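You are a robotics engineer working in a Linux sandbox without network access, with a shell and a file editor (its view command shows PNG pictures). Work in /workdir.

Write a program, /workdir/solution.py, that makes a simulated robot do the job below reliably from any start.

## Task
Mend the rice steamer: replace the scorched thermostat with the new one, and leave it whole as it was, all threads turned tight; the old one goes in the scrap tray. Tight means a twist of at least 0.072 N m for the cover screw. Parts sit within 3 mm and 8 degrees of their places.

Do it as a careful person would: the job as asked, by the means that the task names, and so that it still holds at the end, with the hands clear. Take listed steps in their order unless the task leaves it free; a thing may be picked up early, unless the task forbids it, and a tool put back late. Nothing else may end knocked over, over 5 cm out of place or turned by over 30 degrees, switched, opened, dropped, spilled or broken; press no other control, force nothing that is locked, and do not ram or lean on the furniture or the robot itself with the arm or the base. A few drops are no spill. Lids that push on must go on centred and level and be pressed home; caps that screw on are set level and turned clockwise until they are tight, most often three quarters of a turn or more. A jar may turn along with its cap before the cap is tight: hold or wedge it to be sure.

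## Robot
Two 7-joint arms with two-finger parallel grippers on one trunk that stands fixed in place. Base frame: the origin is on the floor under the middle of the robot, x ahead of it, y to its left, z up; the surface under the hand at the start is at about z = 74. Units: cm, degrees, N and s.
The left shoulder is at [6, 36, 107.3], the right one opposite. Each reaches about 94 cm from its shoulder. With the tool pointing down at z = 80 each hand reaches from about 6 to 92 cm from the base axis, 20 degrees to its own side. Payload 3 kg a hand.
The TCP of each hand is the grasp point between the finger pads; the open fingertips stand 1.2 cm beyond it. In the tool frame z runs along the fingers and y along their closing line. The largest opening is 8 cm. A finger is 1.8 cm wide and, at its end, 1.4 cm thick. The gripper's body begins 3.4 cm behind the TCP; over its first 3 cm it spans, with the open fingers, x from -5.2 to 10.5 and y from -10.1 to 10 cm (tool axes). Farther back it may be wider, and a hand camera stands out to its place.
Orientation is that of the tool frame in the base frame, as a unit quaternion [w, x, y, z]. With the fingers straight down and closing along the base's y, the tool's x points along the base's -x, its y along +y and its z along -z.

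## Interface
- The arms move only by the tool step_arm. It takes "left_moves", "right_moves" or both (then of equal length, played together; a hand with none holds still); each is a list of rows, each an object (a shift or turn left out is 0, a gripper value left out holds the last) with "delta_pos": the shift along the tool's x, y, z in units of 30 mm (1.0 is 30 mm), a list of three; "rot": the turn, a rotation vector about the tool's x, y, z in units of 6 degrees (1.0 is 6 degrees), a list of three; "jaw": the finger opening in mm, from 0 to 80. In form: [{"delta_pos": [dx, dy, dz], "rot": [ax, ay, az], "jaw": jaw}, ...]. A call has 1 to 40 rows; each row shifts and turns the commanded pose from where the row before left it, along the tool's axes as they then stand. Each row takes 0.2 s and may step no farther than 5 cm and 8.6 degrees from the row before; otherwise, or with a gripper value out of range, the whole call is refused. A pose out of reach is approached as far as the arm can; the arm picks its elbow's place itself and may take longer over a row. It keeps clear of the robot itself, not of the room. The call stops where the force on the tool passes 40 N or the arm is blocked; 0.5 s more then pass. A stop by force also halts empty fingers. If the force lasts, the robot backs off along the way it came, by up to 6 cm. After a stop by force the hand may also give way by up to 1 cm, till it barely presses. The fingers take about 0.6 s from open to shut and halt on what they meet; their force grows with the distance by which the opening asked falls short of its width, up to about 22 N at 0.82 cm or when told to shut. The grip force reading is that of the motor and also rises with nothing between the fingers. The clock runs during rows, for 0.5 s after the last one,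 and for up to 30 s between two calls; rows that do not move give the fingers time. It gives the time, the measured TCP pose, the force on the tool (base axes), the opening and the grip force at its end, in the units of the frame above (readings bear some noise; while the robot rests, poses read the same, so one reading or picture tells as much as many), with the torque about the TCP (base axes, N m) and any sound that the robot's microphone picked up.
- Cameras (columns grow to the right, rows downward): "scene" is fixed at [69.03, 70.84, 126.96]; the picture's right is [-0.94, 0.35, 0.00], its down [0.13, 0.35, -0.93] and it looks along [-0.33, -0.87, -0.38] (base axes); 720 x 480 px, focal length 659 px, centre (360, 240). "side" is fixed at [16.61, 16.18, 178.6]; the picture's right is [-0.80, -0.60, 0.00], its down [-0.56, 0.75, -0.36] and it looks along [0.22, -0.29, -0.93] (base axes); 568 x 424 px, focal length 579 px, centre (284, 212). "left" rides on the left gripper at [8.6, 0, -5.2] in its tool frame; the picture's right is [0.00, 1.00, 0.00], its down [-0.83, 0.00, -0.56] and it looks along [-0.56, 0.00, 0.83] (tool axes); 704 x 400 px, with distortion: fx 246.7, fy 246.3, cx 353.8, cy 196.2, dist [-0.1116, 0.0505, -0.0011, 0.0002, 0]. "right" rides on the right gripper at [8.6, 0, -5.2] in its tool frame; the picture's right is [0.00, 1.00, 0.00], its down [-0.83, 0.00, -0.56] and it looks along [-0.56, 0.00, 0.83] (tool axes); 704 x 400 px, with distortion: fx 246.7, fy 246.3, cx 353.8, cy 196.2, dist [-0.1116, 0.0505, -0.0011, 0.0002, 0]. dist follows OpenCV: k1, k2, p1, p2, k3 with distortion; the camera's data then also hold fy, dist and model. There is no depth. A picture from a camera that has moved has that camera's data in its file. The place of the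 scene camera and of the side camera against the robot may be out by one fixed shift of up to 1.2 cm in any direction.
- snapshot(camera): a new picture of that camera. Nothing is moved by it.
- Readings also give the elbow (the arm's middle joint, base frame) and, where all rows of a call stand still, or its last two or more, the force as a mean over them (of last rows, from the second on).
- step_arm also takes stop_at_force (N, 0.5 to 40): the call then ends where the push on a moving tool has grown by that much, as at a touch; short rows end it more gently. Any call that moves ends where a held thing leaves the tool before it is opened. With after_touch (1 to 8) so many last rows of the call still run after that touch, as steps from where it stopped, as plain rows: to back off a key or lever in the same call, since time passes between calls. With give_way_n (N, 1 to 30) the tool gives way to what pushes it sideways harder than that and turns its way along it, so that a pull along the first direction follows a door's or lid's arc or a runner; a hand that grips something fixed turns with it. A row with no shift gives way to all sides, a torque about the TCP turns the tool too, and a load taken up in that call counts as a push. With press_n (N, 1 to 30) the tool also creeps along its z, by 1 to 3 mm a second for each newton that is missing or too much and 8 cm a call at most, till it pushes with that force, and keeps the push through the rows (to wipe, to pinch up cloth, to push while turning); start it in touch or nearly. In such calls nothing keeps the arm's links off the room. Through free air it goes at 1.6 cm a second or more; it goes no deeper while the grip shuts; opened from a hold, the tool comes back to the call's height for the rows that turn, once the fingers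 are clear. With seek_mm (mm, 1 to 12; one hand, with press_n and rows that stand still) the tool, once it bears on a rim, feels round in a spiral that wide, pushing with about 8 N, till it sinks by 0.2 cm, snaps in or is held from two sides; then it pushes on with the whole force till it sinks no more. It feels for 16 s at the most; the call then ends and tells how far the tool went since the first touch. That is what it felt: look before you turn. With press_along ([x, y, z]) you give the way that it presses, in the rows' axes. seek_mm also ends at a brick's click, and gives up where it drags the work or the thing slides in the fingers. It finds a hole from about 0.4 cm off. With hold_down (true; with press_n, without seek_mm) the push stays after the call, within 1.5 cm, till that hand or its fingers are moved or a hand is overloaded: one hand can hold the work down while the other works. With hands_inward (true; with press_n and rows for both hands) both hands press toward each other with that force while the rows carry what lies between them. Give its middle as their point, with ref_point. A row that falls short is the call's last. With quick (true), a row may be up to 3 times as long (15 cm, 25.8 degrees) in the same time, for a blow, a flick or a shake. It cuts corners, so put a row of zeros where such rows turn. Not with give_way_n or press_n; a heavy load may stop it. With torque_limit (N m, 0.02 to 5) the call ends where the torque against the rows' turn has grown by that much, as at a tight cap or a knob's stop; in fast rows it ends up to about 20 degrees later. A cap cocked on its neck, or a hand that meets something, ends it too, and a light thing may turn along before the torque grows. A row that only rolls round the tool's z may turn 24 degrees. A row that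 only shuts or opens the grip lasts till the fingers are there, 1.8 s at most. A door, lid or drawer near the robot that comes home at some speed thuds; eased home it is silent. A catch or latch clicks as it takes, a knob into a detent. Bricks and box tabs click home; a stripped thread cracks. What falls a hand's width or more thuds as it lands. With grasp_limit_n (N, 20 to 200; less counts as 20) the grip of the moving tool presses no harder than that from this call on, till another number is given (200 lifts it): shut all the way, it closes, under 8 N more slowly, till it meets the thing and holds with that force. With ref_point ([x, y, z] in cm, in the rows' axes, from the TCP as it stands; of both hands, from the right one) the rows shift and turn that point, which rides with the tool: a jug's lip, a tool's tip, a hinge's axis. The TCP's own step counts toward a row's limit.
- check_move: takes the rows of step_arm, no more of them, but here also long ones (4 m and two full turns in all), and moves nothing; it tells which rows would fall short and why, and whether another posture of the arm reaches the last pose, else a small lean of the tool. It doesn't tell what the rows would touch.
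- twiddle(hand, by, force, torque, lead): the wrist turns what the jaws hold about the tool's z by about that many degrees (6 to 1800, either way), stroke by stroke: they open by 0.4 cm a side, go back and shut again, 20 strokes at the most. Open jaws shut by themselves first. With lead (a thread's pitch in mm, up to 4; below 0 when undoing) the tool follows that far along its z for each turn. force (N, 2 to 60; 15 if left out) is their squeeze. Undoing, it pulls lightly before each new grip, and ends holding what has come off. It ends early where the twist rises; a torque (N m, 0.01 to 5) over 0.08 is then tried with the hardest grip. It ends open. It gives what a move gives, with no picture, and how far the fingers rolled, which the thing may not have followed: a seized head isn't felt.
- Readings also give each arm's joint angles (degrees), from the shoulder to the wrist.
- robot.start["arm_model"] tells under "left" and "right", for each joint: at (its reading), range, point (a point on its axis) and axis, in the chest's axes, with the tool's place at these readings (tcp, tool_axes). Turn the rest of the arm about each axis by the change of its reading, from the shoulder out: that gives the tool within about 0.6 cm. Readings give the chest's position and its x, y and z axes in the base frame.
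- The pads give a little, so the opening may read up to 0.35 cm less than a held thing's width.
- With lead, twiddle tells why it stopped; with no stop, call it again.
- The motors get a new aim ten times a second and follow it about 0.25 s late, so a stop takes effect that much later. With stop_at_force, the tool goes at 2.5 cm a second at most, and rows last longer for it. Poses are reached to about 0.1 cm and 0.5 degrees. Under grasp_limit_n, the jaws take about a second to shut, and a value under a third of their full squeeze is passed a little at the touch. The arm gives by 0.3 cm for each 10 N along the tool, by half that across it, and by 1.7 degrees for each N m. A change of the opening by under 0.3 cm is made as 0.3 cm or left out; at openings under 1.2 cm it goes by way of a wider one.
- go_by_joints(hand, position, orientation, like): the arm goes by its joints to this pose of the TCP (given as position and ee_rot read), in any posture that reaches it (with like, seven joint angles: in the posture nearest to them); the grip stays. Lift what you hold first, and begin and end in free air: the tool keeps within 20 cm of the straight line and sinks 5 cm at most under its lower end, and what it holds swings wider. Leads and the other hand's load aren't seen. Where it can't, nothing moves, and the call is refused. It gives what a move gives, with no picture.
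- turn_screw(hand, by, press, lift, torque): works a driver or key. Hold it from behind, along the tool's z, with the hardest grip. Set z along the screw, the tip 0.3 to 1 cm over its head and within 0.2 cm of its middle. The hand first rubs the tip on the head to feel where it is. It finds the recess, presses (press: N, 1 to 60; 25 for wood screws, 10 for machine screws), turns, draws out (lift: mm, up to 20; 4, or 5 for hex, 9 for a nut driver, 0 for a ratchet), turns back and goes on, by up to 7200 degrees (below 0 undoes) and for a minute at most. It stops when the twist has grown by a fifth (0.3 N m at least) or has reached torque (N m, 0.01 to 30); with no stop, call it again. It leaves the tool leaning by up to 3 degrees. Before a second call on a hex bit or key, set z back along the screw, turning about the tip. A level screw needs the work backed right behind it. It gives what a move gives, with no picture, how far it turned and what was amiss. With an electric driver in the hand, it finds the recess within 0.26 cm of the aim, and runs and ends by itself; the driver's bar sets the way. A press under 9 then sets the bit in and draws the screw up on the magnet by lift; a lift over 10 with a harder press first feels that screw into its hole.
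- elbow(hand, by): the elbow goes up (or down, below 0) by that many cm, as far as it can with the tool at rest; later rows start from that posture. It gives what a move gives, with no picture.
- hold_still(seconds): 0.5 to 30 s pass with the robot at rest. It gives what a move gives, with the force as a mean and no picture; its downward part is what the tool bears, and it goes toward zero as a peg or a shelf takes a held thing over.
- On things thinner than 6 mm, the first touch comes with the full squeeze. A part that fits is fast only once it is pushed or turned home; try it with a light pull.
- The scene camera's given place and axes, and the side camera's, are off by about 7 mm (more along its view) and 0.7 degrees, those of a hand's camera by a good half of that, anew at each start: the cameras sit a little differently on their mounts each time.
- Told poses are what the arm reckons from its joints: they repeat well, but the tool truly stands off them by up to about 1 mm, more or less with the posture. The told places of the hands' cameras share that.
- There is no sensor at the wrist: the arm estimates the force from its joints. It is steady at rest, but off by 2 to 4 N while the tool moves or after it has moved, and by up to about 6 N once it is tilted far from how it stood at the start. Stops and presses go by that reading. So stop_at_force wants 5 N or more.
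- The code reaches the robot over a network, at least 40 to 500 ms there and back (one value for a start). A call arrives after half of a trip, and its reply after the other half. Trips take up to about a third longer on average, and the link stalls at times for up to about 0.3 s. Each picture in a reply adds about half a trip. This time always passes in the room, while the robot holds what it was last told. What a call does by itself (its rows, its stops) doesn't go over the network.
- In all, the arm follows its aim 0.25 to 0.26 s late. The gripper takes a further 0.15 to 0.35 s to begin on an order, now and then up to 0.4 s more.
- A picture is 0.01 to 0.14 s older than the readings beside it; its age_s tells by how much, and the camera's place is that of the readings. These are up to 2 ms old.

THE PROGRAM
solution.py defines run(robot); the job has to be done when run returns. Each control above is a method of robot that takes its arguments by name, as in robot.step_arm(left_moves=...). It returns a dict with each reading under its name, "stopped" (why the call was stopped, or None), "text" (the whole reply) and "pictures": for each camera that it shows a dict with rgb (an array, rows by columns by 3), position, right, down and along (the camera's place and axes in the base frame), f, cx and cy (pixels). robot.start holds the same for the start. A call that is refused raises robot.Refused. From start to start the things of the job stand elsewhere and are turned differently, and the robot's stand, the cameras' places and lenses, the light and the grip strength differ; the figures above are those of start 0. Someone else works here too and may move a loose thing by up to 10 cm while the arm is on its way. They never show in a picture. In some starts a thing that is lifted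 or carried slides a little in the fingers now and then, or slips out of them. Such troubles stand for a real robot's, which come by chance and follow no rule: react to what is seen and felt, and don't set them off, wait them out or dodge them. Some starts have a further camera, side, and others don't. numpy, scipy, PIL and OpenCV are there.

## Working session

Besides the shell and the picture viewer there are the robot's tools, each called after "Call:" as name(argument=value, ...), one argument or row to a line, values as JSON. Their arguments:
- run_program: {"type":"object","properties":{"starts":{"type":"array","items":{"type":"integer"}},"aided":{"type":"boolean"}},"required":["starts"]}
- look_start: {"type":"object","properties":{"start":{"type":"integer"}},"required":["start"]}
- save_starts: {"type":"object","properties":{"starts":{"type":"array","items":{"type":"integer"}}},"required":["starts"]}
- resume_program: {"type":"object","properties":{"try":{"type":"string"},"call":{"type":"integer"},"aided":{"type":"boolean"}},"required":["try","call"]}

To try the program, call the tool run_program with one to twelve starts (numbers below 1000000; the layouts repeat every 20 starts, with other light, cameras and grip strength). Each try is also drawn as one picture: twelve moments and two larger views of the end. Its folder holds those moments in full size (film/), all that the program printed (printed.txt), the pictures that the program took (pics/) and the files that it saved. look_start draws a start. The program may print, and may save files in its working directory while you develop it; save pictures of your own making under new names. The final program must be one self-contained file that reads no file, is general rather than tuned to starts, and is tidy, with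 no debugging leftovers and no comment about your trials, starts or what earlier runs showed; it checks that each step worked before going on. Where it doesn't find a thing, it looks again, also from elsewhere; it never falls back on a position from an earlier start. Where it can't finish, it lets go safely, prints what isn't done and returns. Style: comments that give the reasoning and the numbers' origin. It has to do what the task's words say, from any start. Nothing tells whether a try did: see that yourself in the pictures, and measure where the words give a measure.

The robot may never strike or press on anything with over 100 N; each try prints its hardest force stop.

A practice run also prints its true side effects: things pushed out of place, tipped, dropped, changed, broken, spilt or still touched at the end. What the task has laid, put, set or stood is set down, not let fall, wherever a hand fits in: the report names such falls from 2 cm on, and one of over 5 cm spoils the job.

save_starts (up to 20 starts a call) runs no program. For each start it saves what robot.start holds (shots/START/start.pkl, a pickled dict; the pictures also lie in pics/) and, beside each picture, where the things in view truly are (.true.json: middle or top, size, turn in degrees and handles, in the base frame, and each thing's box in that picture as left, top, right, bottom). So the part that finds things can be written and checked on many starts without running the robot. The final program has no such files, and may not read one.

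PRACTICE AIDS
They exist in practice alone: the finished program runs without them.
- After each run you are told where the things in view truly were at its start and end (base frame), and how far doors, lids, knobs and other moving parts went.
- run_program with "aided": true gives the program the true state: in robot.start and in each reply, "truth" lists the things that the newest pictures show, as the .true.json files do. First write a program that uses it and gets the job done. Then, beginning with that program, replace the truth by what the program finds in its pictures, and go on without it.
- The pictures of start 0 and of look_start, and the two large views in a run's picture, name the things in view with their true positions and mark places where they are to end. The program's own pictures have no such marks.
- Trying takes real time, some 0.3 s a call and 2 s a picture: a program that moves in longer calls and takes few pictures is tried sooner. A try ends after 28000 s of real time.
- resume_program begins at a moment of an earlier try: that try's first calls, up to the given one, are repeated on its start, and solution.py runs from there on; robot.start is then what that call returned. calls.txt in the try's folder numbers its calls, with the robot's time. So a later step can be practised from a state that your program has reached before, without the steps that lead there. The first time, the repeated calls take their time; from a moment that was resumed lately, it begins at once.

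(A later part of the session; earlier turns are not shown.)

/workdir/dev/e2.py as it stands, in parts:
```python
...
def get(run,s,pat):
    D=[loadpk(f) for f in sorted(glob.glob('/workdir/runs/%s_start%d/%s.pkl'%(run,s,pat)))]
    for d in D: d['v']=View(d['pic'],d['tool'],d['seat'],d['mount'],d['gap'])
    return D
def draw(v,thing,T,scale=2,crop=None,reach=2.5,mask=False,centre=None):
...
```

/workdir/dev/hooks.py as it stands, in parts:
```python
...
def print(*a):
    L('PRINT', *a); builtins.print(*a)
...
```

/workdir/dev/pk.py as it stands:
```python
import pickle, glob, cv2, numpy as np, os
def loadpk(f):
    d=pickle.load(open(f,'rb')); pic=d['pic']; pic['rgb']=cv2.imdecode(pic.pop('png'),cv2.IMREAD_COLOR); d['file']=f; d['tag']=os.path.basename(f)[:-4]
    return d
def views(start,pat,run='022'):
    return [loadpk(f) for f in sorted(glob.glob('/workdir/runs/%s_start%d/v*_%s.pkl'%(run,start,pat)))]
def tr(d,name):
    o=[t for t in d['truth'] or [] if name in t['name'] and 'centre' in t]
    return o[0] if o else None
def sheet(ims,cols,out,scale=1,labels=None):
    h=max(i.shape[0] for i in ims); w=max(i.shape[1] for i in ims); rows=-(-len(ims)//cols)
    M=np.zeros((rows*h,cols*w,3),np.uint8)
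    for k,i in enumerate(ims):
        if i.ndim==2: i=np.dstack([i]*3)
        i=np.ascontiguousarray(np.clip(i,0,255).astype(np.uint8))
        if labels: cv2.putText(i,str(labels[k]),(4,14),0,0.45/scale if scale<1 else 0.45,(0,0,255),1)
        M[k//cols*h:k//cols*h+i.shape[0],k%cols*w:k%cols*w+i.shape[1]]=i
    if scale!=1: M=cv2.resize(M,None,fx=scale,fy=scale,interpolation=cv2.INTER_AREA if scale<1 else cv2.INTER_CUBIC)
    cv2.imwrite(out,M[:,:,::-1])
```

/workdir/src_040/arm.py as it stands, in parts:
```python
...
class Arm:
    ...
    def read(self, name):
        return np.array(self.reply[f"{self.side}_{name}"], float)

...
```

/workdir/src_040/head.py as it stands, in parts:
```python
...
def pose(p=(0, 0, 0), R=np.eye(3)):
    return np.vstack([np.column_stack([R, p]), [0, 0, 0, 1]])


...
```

```bash
cd /workdir && f() { grep -v UNWIND runs/049_start$1/log.txt | sed 's/ J\[.*E\[[^]]*\]//' | grep -B$3 -A$4 "$2" | cut -c1-230; }; echo == 177; f 177 "not in the tray" 12 12; echo == 179; f 179 "stopped on its way" 8 4; echo == 172; grep -v UNWIND runs/049_start172/log.txt | grep -B2 -A2 "STOP" | grep -B2 -A2 "passed\|exceed\|40" | grep -v "changed by as much\|torque against" | cut -c1-260 | grep -i "STOP" | head; echo == 180;  f 180 "held thing left" 2 8
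```

```text
== 177
  680    LOOK v053_r_scrap-old_spot drift 0.023
  680   SPOT scrap tray [ 42.92 -16.94   0.  ] y-90.3 l0.0 moved 0.19 [0.44, 0.57, 0.26, 0.48, 0.25, 0.45, 0.27, 0.24] 0.5s scrap  [42.8, -17.0, 76.6] y-90.0 t0
  683     r scrap_old/set_down/travel n4 [ 42.93 -16.87   8.23] y-0.6 F [ 0.1 -0.4 -0.1] Tz 0.11 gap 3.66  scorch [43.0, -16.9, 83.0] y-91.0 t0  
  684     r set_down/travel/move n3 [ 43.03 -16.95   5.28] y-0.2 F [-0.4 -1.8  0. ] Tz 0.06 gap 3.66  scorch [43.1, -17.0, 80.0] y-90.0 t1  
  688     r scrap_old/set_down/touch n23 [ 43.03 -16.94   2.79] y-0.3 F [-0.6 -1.7  2.7] Tz 0.23 gap 3.66  scorch [43.1, -17.0, 77.6] y-90.0 t0 STOP in row 1 the force on the tool changed by as much as was asked; the commanded  
  689     r scrap_old/set_down/touch n10 [ 43.03 -16.94   2.79] y-0.3 F [-0.5 -2.2  3.2] Tz 0.22 gap 3.66  scorch [43.1, -17.0, 77.6] y-90.0 t0 STOP in row 2 the force on the tool changed by as much as was asked; the commanded  
  691     r set_down/release/jaws n2 [ 43.03 -16.94   2.79] y-0.3 F [-0.3 -2.1  1.5] Tz 0.16 gap 4.74    
  693     r set_down/release/move n5 [ 43.   -16.99   8.25] y-0.3 F [ 0.3 -0.3 -1.2] Tz 0.05 gap 4.74    
  693    LOOK v054_r_scrap-old_spot drift 0.043
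  693   SPOT old thermostat [ 54.3  -12.86   0.4 ] y-0.3 l0.0 moved 12.02 [0.56, 0.56, 0.63, 0.18, 0.05, 0.18, 0.15] 0.2s scorch [43.1, -17.0, 77.5] y-90.0 t0
  693    LOOK v055_r_scrap-old_spot drift 0.043
  693   SPOT scrap tray [ 42.9  -16.82   0.  ] y-89.9 l0.0 moved 0.12 [0.47, 0.37, 0.19, 0.34, 0.38, 0.33, 0.2] 0.5s scrap  [42.8, -17.0, 76.6] y-90.0 t0
  693 PRINT Trying again: the old thermostat is not in the tray.
  695     r scrap_old/pick/jaws n2 [ 43.   -16.99   8.25] y-0.3 F [ 0.4 -0.3 -1.2] Tz 0.05 gap 4.74    
  698     r pick/hover/travel n7 [ 42.97 -17.02  22.03] y-0.3 F [ 1.2 -0.2 -1. ] Tz -0.03 gap 4.74    
  700     r hover/travel/move n6 [ 54.38 -12.8   21.99] y-0.2 F [ 0.1 -1.8 -2.5] Tz 0.04 gap 4.74    
  702     r hover/travel/move n6 [ 54.31 -12.89   8.32] y-0.3 F [ 0.2 -1.   1.2] Tz 0.12 gap 4.74    
  702    LOOK v056_r_scrap-old_spot drift 0.033
  702   SPOT old thermostat [ 55.65 -12.74   0.4 ] y-0.3 l0.0 moved 1.35 [0.17, 0.19, 0.11, 0.07, 0.14, 0.41, 0.21, 0.33, 0.18, 0.11, 0.19] 0.3s scorch [43.1, -17.0, 77.5] y-90.0 t0
  704     r pick/hover/travel n4 [ 55.65 -12.7    8.33] y-0.3 F [-2.1 -1.4  0. ] Tz 0.09 gap 4.74    
  704    LOOK v057_r_scrap-old_spot drift 0.005
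  704   MISS old thermostat [ 55.65 -12.74   0.4 ] y-0.3 l0.0 moved 0.00 [0.29, 0.27, 0.19, 0.14, 0.18, 0.29, 0.26, 0.14, 0.17, 0.28, 0.12] 0.3s scorch [43.1, -17.0, 77.5] y-90.0 t0
  707     r hover/find/travel n8 [ 55.64 -12.81  26.95] y-0.3 F [ 0.3 -1.   1.5] Tz 0.01 gap 4.74    
  709     r find/travel/move n6 [ 61.6  -12.68  28.03] y0.2 F [-2.  -1.2  0.7] Tz 0.0 gap 4.74    
  709    LOOK v058_r_scrap-old_spot drift 0.090
== 179
  605     r hand_over/grasp/move n4 [45.01 -1.8  33.13] y86.9 F [ 0.9 -0.1 -1.5] Tz 0.36 gap 2.62    
  606     r grasp/settle/move n3 [45.02 -1.8  33.13] y85.8 F [ 0.8  0.7 -0.5] Tz 0.33 gap 2.62    
  608     r hand_over/grasp/move n7 [44.95 -0.07 31.29] y86.4 F [0.7 0.4 0.3] Tz 0.17 gap 2.62    
  610     r grasp/settle/move n3 [44.94 -0.07 31.29] y86.4 F [0.7 0.3 0.3] Tz 0.17 gap 2.62    
  611     r grasp/close/jaws n2 [44.99 -0.08 31.36] y86.4 F [ 0.6 -0.2  0.1] Tz 0.21 gap 0.53    
  612     r hand_over/grasp/close n1 [45.04 -0.06 31.37] y86.6 F [-1.1  0.2  0.3] Tz 0.14 gap 0.53    
  613     l hand_over/release/jaws n2 [45.08  4.14 34.38] y-1.5 F [ 4.7  0.9 -3.5] Tz -0.17 gap 4.98    
  614     l hand_over/release/move n7 [44.72  5.71 35.67] y-2.0 F [ 3.  -0.6 -0.7] Tz -0.2 gap 5.02   STOP in row 4 the force on the tool passed its limit at 40 N (the readings are from 
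  614 PRINT Trying again: the left hand was stopped on its way.
  615     r return_driver/pick n2 [44.91  0.65 32.69] y87.9 F [ 1.3  1.2 -1. ] Tz 0.34 gap 0.57    
  617     l make_way/park/travel n4 [44.73  5.66 35.54] y-2.5 F [ 4.  -1.2 -1.8] Tz -0.19 gap 5.02    
  620     l park/travel/move n13 [55.05 44.01 27.92] y-2.1 F [ 0.3 -0.1 -0.4] Tz 0.01 gap 5.02    
  621     r set_aside/set_down/travel n4 [44.91  0.67 32.66] y88.8 F [ 0.7  1.  -2.2] Tz 0.39 gap 0.57    
== 172
  499     r set_aside/set_down/touch n22 [41.87 -7.99  1.31] y89.4 F [-0.9 -0.6  1.4] Tz -0.02 gap 0.57 J[25 24 12] J7 -60.9 E[ 24 -26 133]   STOP in row 1 the force on the tool passed its limit at 40 N (the readings are from 
== 180
  570     r lift/grasp/close n1 [44.5   8.55 14.55] y-0.0 F [ 2.  -0.9 -2.3] Tz 0.09 gap 0.53    
  572     r take_out_lever/pick/lift n5 [44.46  8.53 15.37] y-0.1 F [ 0.4  0.5 -3.3] Tz 0.0 gap 0.53  lever [44.6, 8.6, 89.6] y-90.0 t1  
  573     r pick/lift/move n5 [44.58  8.51 17.56] y-0.1 F [ 1.   0.8 -3.4] Tz 0.08 gap 0.0   STOP in row 5 the held thing left the tool; the commanded pose is now the measured  
  573 PRINT Trying again: the lever slipped out of the fingers.
  575     r take_out_lever/pick/jaws n2 [44.58  8.51 17.55] y-0.1 F [ 0.8  0.8 -3.3] Tz 0.07 gap 1.6    
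  575    LOOK v051_r_take-out-lever_spot drift 0.045
  575   SPOT lever [44.71  8.6  13.  ] y0.1 l0.0 moved 0.10 [0.68, 0.66, 0.42, 0.41, 0.41, 0.28, 0.25] 0.8s lever [44.7, 8.5, 88.8] y-90.0 t0
  577     r pick/hover/travel n4 [44.48  8.56 20.07] y-0.1 F [ 0.1  0.1 -0.8] Tz 0.13 gap 1.6    
  577    LOOK v052_r_take-out-lever_spot drift 0.021
  577   SPOT lever [44.74  8.6  13.  ] y-0.1 l0.0 moved 0.03 [0.77, 0.77, 0.52, 0.45, 0.41, 0.44, 0.26] 0.6s lever [44.7, 8.5, 88.8] y-90.0 t0
  580     r lift/grasp/move n3 [44.51  8.65 17.05] y0.3 F [-0.9 -0.6 -0.9] Tz 0.16 gap 1.6    
```

```bash
cd /workdir && cat > dev/t_f1.py <<'EOF'
exec(open('/workdir/dev/e2.py').read())
D=get('049',176,'v*_l_put-back-spring_spot'); print(tr(D[0],'spring'))
ims=[draw(d['v'],None,pose((53.7,24.3,2)),scale=4,crop=(88,80)) for d in D[:4]]
row1=np.hstack(ims)
d=get('049',183,'v*_r_undo_spot')[-1]; e=get('049',179,'v*_r_return-driver_hand_over')[0]; c=get('049',181,'v*_l_take-off-cover_spot')[2]; g=get('049',177,'v054*')[0]
im=np.vstack([row1,np.hstack([d['pic']['rgb'],e['pic']['rgb']]),np.hstack([c['pic']['rgb'],g['pic']['rgb']])])
cv2.imwrite('/workdir/pics/f1.png',im[...,::-1])
EOF
python3 dev/t_f1.py; grep -v UNWIND runs/049_start179/log.txt | grep -B22 "stopped on its way" | head -16 | cut -c1-250
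```

```text
{'name': 'thermostat spring', 'centre': [53.7, 24.3, 77.3], 'size': [2.4, 2.4, 1.2], 'yaw': -129.0, 'tilt': 10, 'foot_top_z': [76.4, 78.2]}
  587     l set_tip/settle/move n3 [47.84  5.5  23.02] y127.5 F [1.7 0.7 1.3] Tz 0.01 gap 3.12 J[23  2 14] J7 -196.1 E[ 13  31 139]    
  588     l stroke/enter/set_tip n5 [47.9   5.51 22.53] y127.5 F [-0.4  2.1  8.1] Tz 0.11 gap 3.12 J[22  2 14] J7 -196.0 E[ 14  31 139]  screw [47.8, 20.9, 90.3] y159.0 t0 ; screw [47.9, 5.8, 90.3] y32.0 t0 ; screw [48.2, 5.8, 95.5] y63.0 t82  
  588   AIM tip [-0.26 -0.2   7.27] screw [47.92  5.75 14.9 ] shift [-0.12  0.09] cover yaw 0.3
  588   ENTER was 0.28 now 0.36
  592     l undo/stroke n23 [47.99  5.68 22.39] y-148.0 F [1.4 1.2 1. ] Tz -0.01 gap 3.12 J[23  2 13] J7 -111.3 E[ 14  31 139]  screw [47.8, 20.9, 90.3] y159.0 t0 ; screw [47.9, 5.8, 90.3] y30.0 t0 ; screw [47.7, 6.0, 95.5] y108.0 t82 STOP in row 1 t
  592   DEPTH was 0.28 now 0.22
  593     l undo/draw_out n3 [48.    5.74 23.33] y-150.3 F [ 1.4 -0.3 -0.9] Tz 0.03 gap 3.12 J[23  1 13] J7 -114.3 E[ 13  31 139]    
  593 STEP return_driver [] floors 75.24 75.22
  595     l return_driver/hand_over/travel n10 [47.98  5.72 26.98] y-1.0 F [ 1.5 -0.2  0.9] Tz -0.03 gap 3.12 J[20 -2 15] J7 34.3 E[ 12  32 139]    
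  598     l hand_over/travel/move n8 [45.    4.13 34.46] y-1.6 F [ 3.  -1.6 -1. ] Tz -0.26 gap 3.12 J[ 26 -16   4] J7 -7.3 E[  5  36 140]    
  600     r return_driver/hand_over/travel n4 [ 55.02 -30.96  28.01] y89.9 F [ 1.1  0.6 -0.2] Tz 0.08 gap 2.62 J[ 25  -7 -19] J7 -82.1 E[ 11 -37 140]    
  602     r hand_over/travel/move n10 [44.94 -5.36 36.29] y89.9 F [ 1.1  0.9 -0.7] Tz 0.22 gap 2.62 J[ 44 -20 -14] J7 -92.9 E[  5 -40 140]    
  602    LOOK v064_r_return-driver_hand_over drift 0.121
  602    FIT return_driver/hand_over [45.3   4.09 34.83] y176.5 l44.5 q 0.74 d [-0.29 -0.28 -0.25] [0.23 2.49 0.24] 
  605     r hand_over/grasp/move n4 [45.01 -1.8  33.13] y86.9 F [ 0.9 -0.1 -1.5] Tz 0.36 gap 2.62 J[ 47 -14 -12] J7 -94.5 E[  7 -37 140]    
  606     r grasp/settle/move n3 [45.02 -1.8  33.13] y85.8 F [ 0.8  0.7 -0.5] Tz 0.33 gap 2.62 J[ 47 -14 -12] J7 -93.4 E[  7 -37 140]    
```

View /workdir/pics/f1.png

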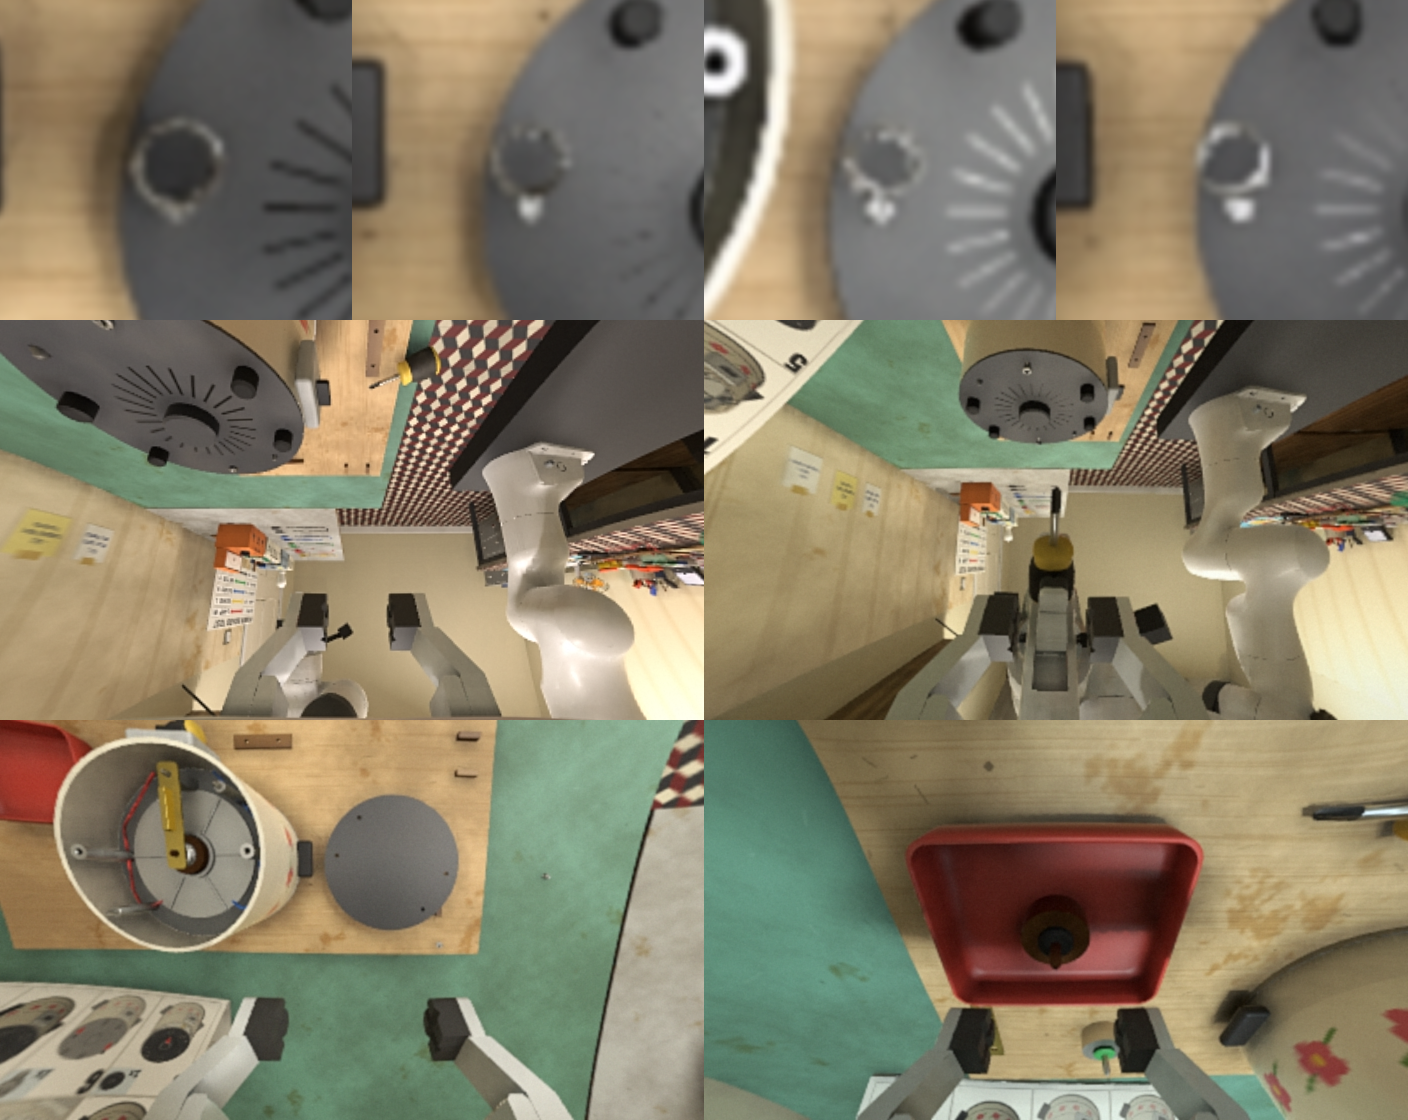

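```bash
cd /workdir && wc -l src/*.py && cat src/head.py src/see.py
```

```text
  194 src/arm.py
   95 src/head.py
  625 src/job.py
  228 src/see.py
  120 src/things.py
 1262 total
"""Mends the rice steamer: swaps its scorched thermostat for the new one.

The steamer stands upside down on a wooden board. Under its screwed cover lie, from the top, a
switch lever, a spring and the thermostat. Everything is located with the two hand cameras, and
heights are confirmed by touch.

Poses are 4 x 4 matrices in the base frame (cm, degrees), but z counts from the top of the board.
"""
from collections import namedtuple
from contextlib import suppress

import cv2
import numpy as np
from numpy.linalg import inv, norm
from scipy.spatial.transform import Rotation


class Trouble(Exception):
    """The job cannot go on."""


class Mishap(Trouble):
    """A step went wrong in a way that starting it again may cure."""


class Halted(Mishap):
    """A hand did not get to where it was sent."""


class Stuck(Mishap):
    """The cover is still held fast."""


# ---------------------------------------------------------------- geometry
UP = np.array([0.0, 0.0, 1.0])
DOWN = np.diag([-1.0, 1.0, -1.0])  # fingers straight down, closing along y


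def turn(axis, degrees):
    return Rotation.from_euler(axis, degrees, degrees=True).as_matrix()


def rotvec(R):
    return Rotation.from_matrix(R).as_rotvec(degrees=True)


def rotmat(v):
    return Rotation.from_rotvec(v, degrees=True).as_matrix()


def wrap(degrees):
    return (degrees + 180.0) % 360.0 - 180.0


def heading(v):
    return np.degrees(np.arctan2(v[1], v[0]))


def lean(axis):
    return np.degrees(np.arccos(min(abs(axis[2]), 1.0)))


def at(p, z):
    return np.array([p[0], p[1], z])


def down(yaw):
    return turn("z", yaw) @ DOWN


def pose(p=(0, 0, 0), R=np.eye(3)):
    return np.vstack([np.column_stack([R, p]), [0, 0, 0, 1]])


def nudge(d):
    return pose(d[:3], rotmat(d[3:]))


def raised(T, height):
    return pose(height * UP) @ T


def spins(T, step):
    """T turned about its own z in steps, all the way round."""
    return [T @ pose(R=turn("z", yaw)) for yaw in range(0, 360, step)]


def near(A, B, distance, angle):
    return norm(A[:3, 3] - B[:3, 3]) < distance and norm(rotvec(A[:3, :3].T @ B[:3, :3])) < angle


def carry(T, points):
    return np.asarray(points, float) @ T[:3, :3].T + T[:3, 3]


# ---------------------------------------------------------------- seeing
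# A thing's shape is a list of convex pieces. Each piece is a cloud of points and a tint: the way in
# which its colour differs from what surrounds it. A pose is found by pulling the pieces'
# outlines onto edges of that tint. Tints are ratios of colours, so light and cast drop out.
DARK = np.array([-1.0, -1.0, -1.0]) / 3
YELLOW = np.array([0.0, 1.5, -1.5])
GREEN = np.array([-1.0, 1.0, 0.0])
LEAF = np.array([-1.0, 0.5, -0.5])  # green against grey, whether lit or in shade
STEEL = np.array([-0.5, -2.3, 1.8])  # grey against wood, whether it glints or not
RUST = np.array([1.0, 0.0, -1.0])  # brown against grey, black, wood or red
STREAK = np.zeros(3)  # a thin line, dark in some lights and glinting in others
UNSEEN = None  # a piece that only hides others

Piece = namedtuple("Piece", "cloud tint hides weight", defaults=(False, 1.0))


def drum(radius, heights, x=0.0, y=0.0, sides=48):
    a = np.arange(sides) * 2 * np.pi / sides
    rings = np.broadcast_arrays(np.atleast_1d(radius), np.atleast_1d(heights))
    return np.vstack([np.column_stack([x + r * np.cos(a), y + r * np.sin(a), np.full(sides, z)])
                      for r, z in zip(*rings)])


def block(xs, ys, zs):
    return np.array([[x, y, z] for x in xs for y in ys for z in zs], float)


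def moved(shape, T):
    return [piece._replace(cloud=carry(T, piece.cloud)) for piece in shape]


class View:
    """A hand camera's picture. `seat` is the camera's told pose in the tool frame, and `mount`
    the shift and turn from there to its true one."""

    def __init__(self, picture, tool, seat, mount, gap):
        self.rgb = cv2.GaussianBlur(picture["rgb"].astype(np.float32), (0, 0), 0.7)
        self.tool, self.seat, self.mount = tool, seat, mount
        self.focal = np.array([picture["f"], picture.get("fy", picture["f"])])
        self.centre = np.array([picture["cx"], picture["cy"]])
        self.lens = picture.get("dist", np.zeros(5))
        self.clear = np.zeros(self.rgb.shape[:2], np.uint8)
        self.clear[3:-3, 3:-3] = 1
        for part in self.own_hand(gap):
            self.blank(self.clear, carry(tool, part))

    @staticmethod
    def own_hand(gap):
        """The gripper's body, fingertips and finger links, with a millimetre or two to spare."""
        yield block((-3.2, 3.2), np.linspace(-10, 10, 9), (-3.9,))
        for side in (-1, 1):
            yield block((-1.05, 1.05), side * (gap / 2 + np.array([-0.05, 1.55])), (1.3, -1.3))
            yield np.vstack([block((-1.05, 1.05), side * (gap / 2 + np.array([0.4, 1.6])), (-0.6,)),
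                             block((-1.5, 1.5), side * (gap / 2 + np.array([0.3, 3.8])), (-4.2,))])

    def camera(self, mount=None):
        mount = self.mount if mount is None else mount
        return self.tool @ pose(self.seat[:3, 3] + mount[:3], rotmat(mount[3:]) @ self.seat[:3, :3])

    def flat(self, points, mount=None):
        """Where the points would lie in a picture without distortion, at unit focal length."""
        local = carry(inv(self.camera(mount)), points)
        return local[..., :2] / np.maximum(local[..., 2:], 0.1)

    def pixels(self, points, mount=None):
        x, y = np.moveaxis(np.clip(self.flat(points, mount), -5, 5), -1, 0)
        k1, k2, p1, p2, k3 = self.lens
        r2 = x * x + y * y
        swell = 1 + r2 * (k1 + r2 * (k2 + r2 * k3))
        bent = [x * swell + 2 * p1 * x * y + p2 * (r2 + 2 * x * x),
                y * swell + 2 * p2 * x * y + p1 * (r2 + 2 * y * y)]
        return self.centre + self.focal * np.stack(bent, -1)

    def blank(self, mask, cloud):
        cv2.fillConvexPoly(mask, cv2.convexHull(np.round(self.pixels(cloud)).astype(np.int32)), 0)

    def hide(self, shape, T):
        """Leaves out the part of the picture that a held thing fills."""
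        for piece in shape:
            self.blank(self.clear, carry(T, piece.cloud))
        self.clear = cv2.erode(self.clear, np.ones((5, 5), np.uint8))

    @staticmethod
    def sample(image, uv, mode=cv2.INTER_LINEAR):
        uv = np.clip(uv, -9, 9999).astype(np.float32)
        return cv2.remap(image, uv[..., 0], uv[..., 1], mode)

    def from_above(self, middle, half, cell):
        """The level square round `middle` as a map (rows along y): colours, and where it is in view."""
        steps = np.arange(-half, half + cell / 2, cell)
        grid = middle + np.stack([*np.meshgrid(steps, steps), np.zeros((len(steps),) * 2)], -1)
        uv = self.pixels(grid)
        return grid, self.sample(self.rgb, uv), self.sample(self.clear, uv, cv2.INTER_NEAREST) > 0

    def outline(self, piece, T):
        """Points, about 3 px apart, on the piece's outline in this picture, and its outward normals."""
        cloud = carry(T, piece.cloud)
        flat = self.flat(cloud).astype(np.float32)
        ring = cv2.convexHull(flat, returnPoints=False)[:, 0]
        ring = np.append(ring, ring[0]) if len(ring) > 2 else ring
        run = np.append(0, np.cumsum(norm(np.diff(flat[ring], axis=0), axis=1))) * self.focal[0]
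        count = int(np.clip(run[-1] / 3, 8, 300))
        marks = (np.arange(count) + 0.5) * run[-1] / count
        points, ahead = (np.column_stack([np.interp(marks + lead, run, c) for c in piece.cloud[ring].T])
                         for lead in (0, 0.2))
        along = self.pixels(carry(T, ahead)) - self.pixels(carry(T, points)) + 1e-9
        return points, along[:, ::-1] * [1, -1] / norm(along, axis=1, keepdims=True)

    def edges(self, shape, T, reach):
        """For each outline point in view: the best edge within `reach` px along its normal."""
        eye = self.camera()[:3, 3]
        far = [norm(carry(T, piece.cloud.mean(0)) - eye) for piece in shape]
        rows = []
        for piece, own in zip(shape, far):
            if piece.tint is UNSEEN:
                continue
            points, normals = self.outline(piece, T)
            mask = self.clear.copy()
            for other, distance in zip(shape, far):
                if other.hides and distance < own:
                    self.blank(mask, carry(T, other.cloud))
            seen = self.sample(mask, self.pixels(carry(T, points))[None], cv2.INTER_NEAREST)[0] > 0
            rows.append(np.column_stack([points, normals, np.tile([*piece.tint, piece.weight], (len(points), 1))])[seen])
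        points, normals, tints, weights = np.split(np.vstack(rows), [3, 5, 8], axis=1)
        if not len(points):
            return points, normals, normals, weights[:, 0], weights[:, 0]
        uv = self.pixels(carry(T, points))
        steps = np.arange(-np.ceil(reach) - 3, np.ceil(reach) + 3.1, 0.5)
        across = uv[:, None] + steps[:, None] * normals[:, None]
        profile = sum(self.sample(self.rgb, across + k * normals[:, None, ::-1] * [1, -1]) for k in (-1, 0, 1)) / 3
        profile /= profile.mean(1, keepdims=True) + 10  # the 10 keeps grain in the dark from counting
        fall = np.einsum("nkc,nc->nk", profile[:, 4:-6] - profile[:, 6:-4], tints)
        ridge = np.abs((profile[:, :-10] + profile[:, 10:]) / 2 - profile[:, 5:-5]).mean(2)
        answer = np.where(tints.any(1, keepdims=True), fall, ridge)
        steps, inner = steps[6:-6], answer[:, 1:-1]
        peaks = np.where((inner >= answer[:, :-2]) & (inner >= answer[:, 2:]), np.maximum(inner, 0), 0)
        best = np.argmax(peaks * np.exp(-(steps / reach) ** 2), axis=1)
        index = np.arange(len(best))
        before, top, after = (answer[index, best + k] for k in range(3))
        offset = steps[best] + np.clip(0.25 * (after - before) / (2 * top - before - after + 1e-9), -0.25, 0.25)
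        # Grain makes edges of 0.02 or so; from 0.08 on an edge counts in full.
        trust = np.clip((peaks[index, best] - 0.02) / 0.06, 0, 1)
        return points, normals, uv + offset[:, None] * normals, trust, weights[:, 0]


def fit(views, shape, T, give, reach=8.0, mount_give=np.zeros(6)):
    """Refines the pose T. `give` is how far it may be off along and about its own axes (cm, degrees).
    Returns the pose, the share of the outline that lies on edges, and the camera mount."""
    give, mount = np.append(give, mount_give).astype(float), views[0].mount
    free = give > 0
    x = np.zeros(free.sum())

    def state(x):
        d = np.zeros(12)
        d[free] = x * give[free]
        return T @ nudge(d[:6]), mount + d[6:]

    def misses(x):
        now, seat = state(x)
        return np.concatenate([np.sum((view.pixels(carry(now, points), seat) - uv) * normals, axis=1)
                               for view, (points, normals, uv, _, _) in zip(views, found)])

    for span in np.geomspace(reach, 2.0, 6):
        found = [view.edges(shape, state(x)[0], span) for view in views]
        trust, weight = (np.concatenate([f[k] for f in found]) for k in (3, 4))
        if len(trust) < 12:
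            return T, 0.0, mount
        for _ in range(3):
            miss = misses(x)
            slope = np.column_stack([(misses(x + 0.01 * e) - miss) / 0.01 for e in np.eye(len(x))])
            pull = slope.T * trust * weight / (1 + (3 * miss / span) ** 2)
            x = x - np.linalg.solve(pull @ slope + np.eye(len(x)), pull @ miss + x)
        for view in views:
            view.mount = state(x)[1]
    now, mount = state(x)
    # What is hidden doesn't count against a pose, unless that is over half of the outline.
    whole = sum(len(view.outline(piece, now)[0]) * piece.weight
                for view in views for piece in shape if piece.tint is not UNSEEN)
    return now, np.sum(weight * trust * (np.abs(misses(x)) < 1.2)) / max(weight.sum(), whole / 2), mount


def search(view, shape, T, radius, yaws, count):
    """Rough poses within `radius` of T, best first. A sketch of the shape, as the camera would
    see it at each yaw, is laid over a map of the picture's local contrasts."""
    cloud = np.vstack([piece.cloud for piece in shape]) @ T[:3, :3].T
    size = norm(cloud[:, :2], axis=1).max() + 2.5
    cell, level = max(0.12, size / 50), np.median(cloud[:, 2])
    n, m = int(size / cell), int(radius / cell)
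    middle = T[:3, 3] + level * UP
    grid, colours, seen = view.from_above(middle, (n + m) * cell, cell)

    logs, known = np.log(colours + 10), seen[..., None].astype(np.float32)
    logs -= 0.7 * logs.mean(2, keepdims=True)  # shade changes brightness far more than hue
    around = cv2.GaussianBlur(np.dstack([logs * known, known]), (0, 0), 0.9 / cell)
    field = (logs - around[..., :3] / (around[..., 3:] + 1e-6)) * known
    sight = middle - view.camera()[:3, 3]
    scores = []
    for yaw in yaws:
        sketch = np.zeros((2 * n + 1, 2 * n + 1, 3), np.float32)
        for piece in shape:
            if piece.tint is not UNSEEN:
                points = piece.cloud @ (turn("z", yaw) @ T[:3, :3]).T - level * UP
                shadow = (points - points[:, 2:] * sight / sight[2])[:, :2] / cell + n
                hull = cv2.convexHull(np.round(8 * shadow).astype(np.int32))
                sketch += cv2.fillConvexPoly(np.zeros_like(sketch), hull, piece.tint.tolist(), shift=3)
        near = cv2.GaussianBlur(np.abs(sketch).sum(2), (0, 0), 0.5 / cell)
        clutter = cv2.matchTemplate((field ** 2).sum(2), near / near.sum(), cv2.TM_CCORR)
        scores.append(cv2.matchTemplate(field, sketch, cv2.TM_CCORR) / np.sqrt(clutter + 0.003))
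    scores, away = np.array(scores), grid[n:-n, n:-n] - middle
    scores[:, norm(away, axis=2) > radius] = -np.inf
    poses = []
    for _ in range(count):
        k, i, j = np.unravel_index(np.argmax(scores), scores.shape)
        poses.append(pose(T[:3, 3] + away[i, j], turn("z", yaws[k]) @ T[:3, :3]))
        alike = np.abs(wrap(np.array(yaws) - yaws[k])) < 25
        scores[alike[:, None, None] & (norm(away - away[i, j], axis=2) < 1.5)] = -np.inf
    return poses


def refit(view, shape, T, give, good=0.6):
    """Like fit, but starts afresh from either side while the outline is poorly met."""
    give = np.array(give, float)
    best = fit([view], shape, T, give)
    for d in [s * g for g in np.diag(give)[give > 0] for s in (0.7, -0.7)]:
        if best[1] >= good:
            break
        best = max(best, fit([view], shape, T @ nudge(d), give), key=lambda result: result[1])
    return best[:2]
```

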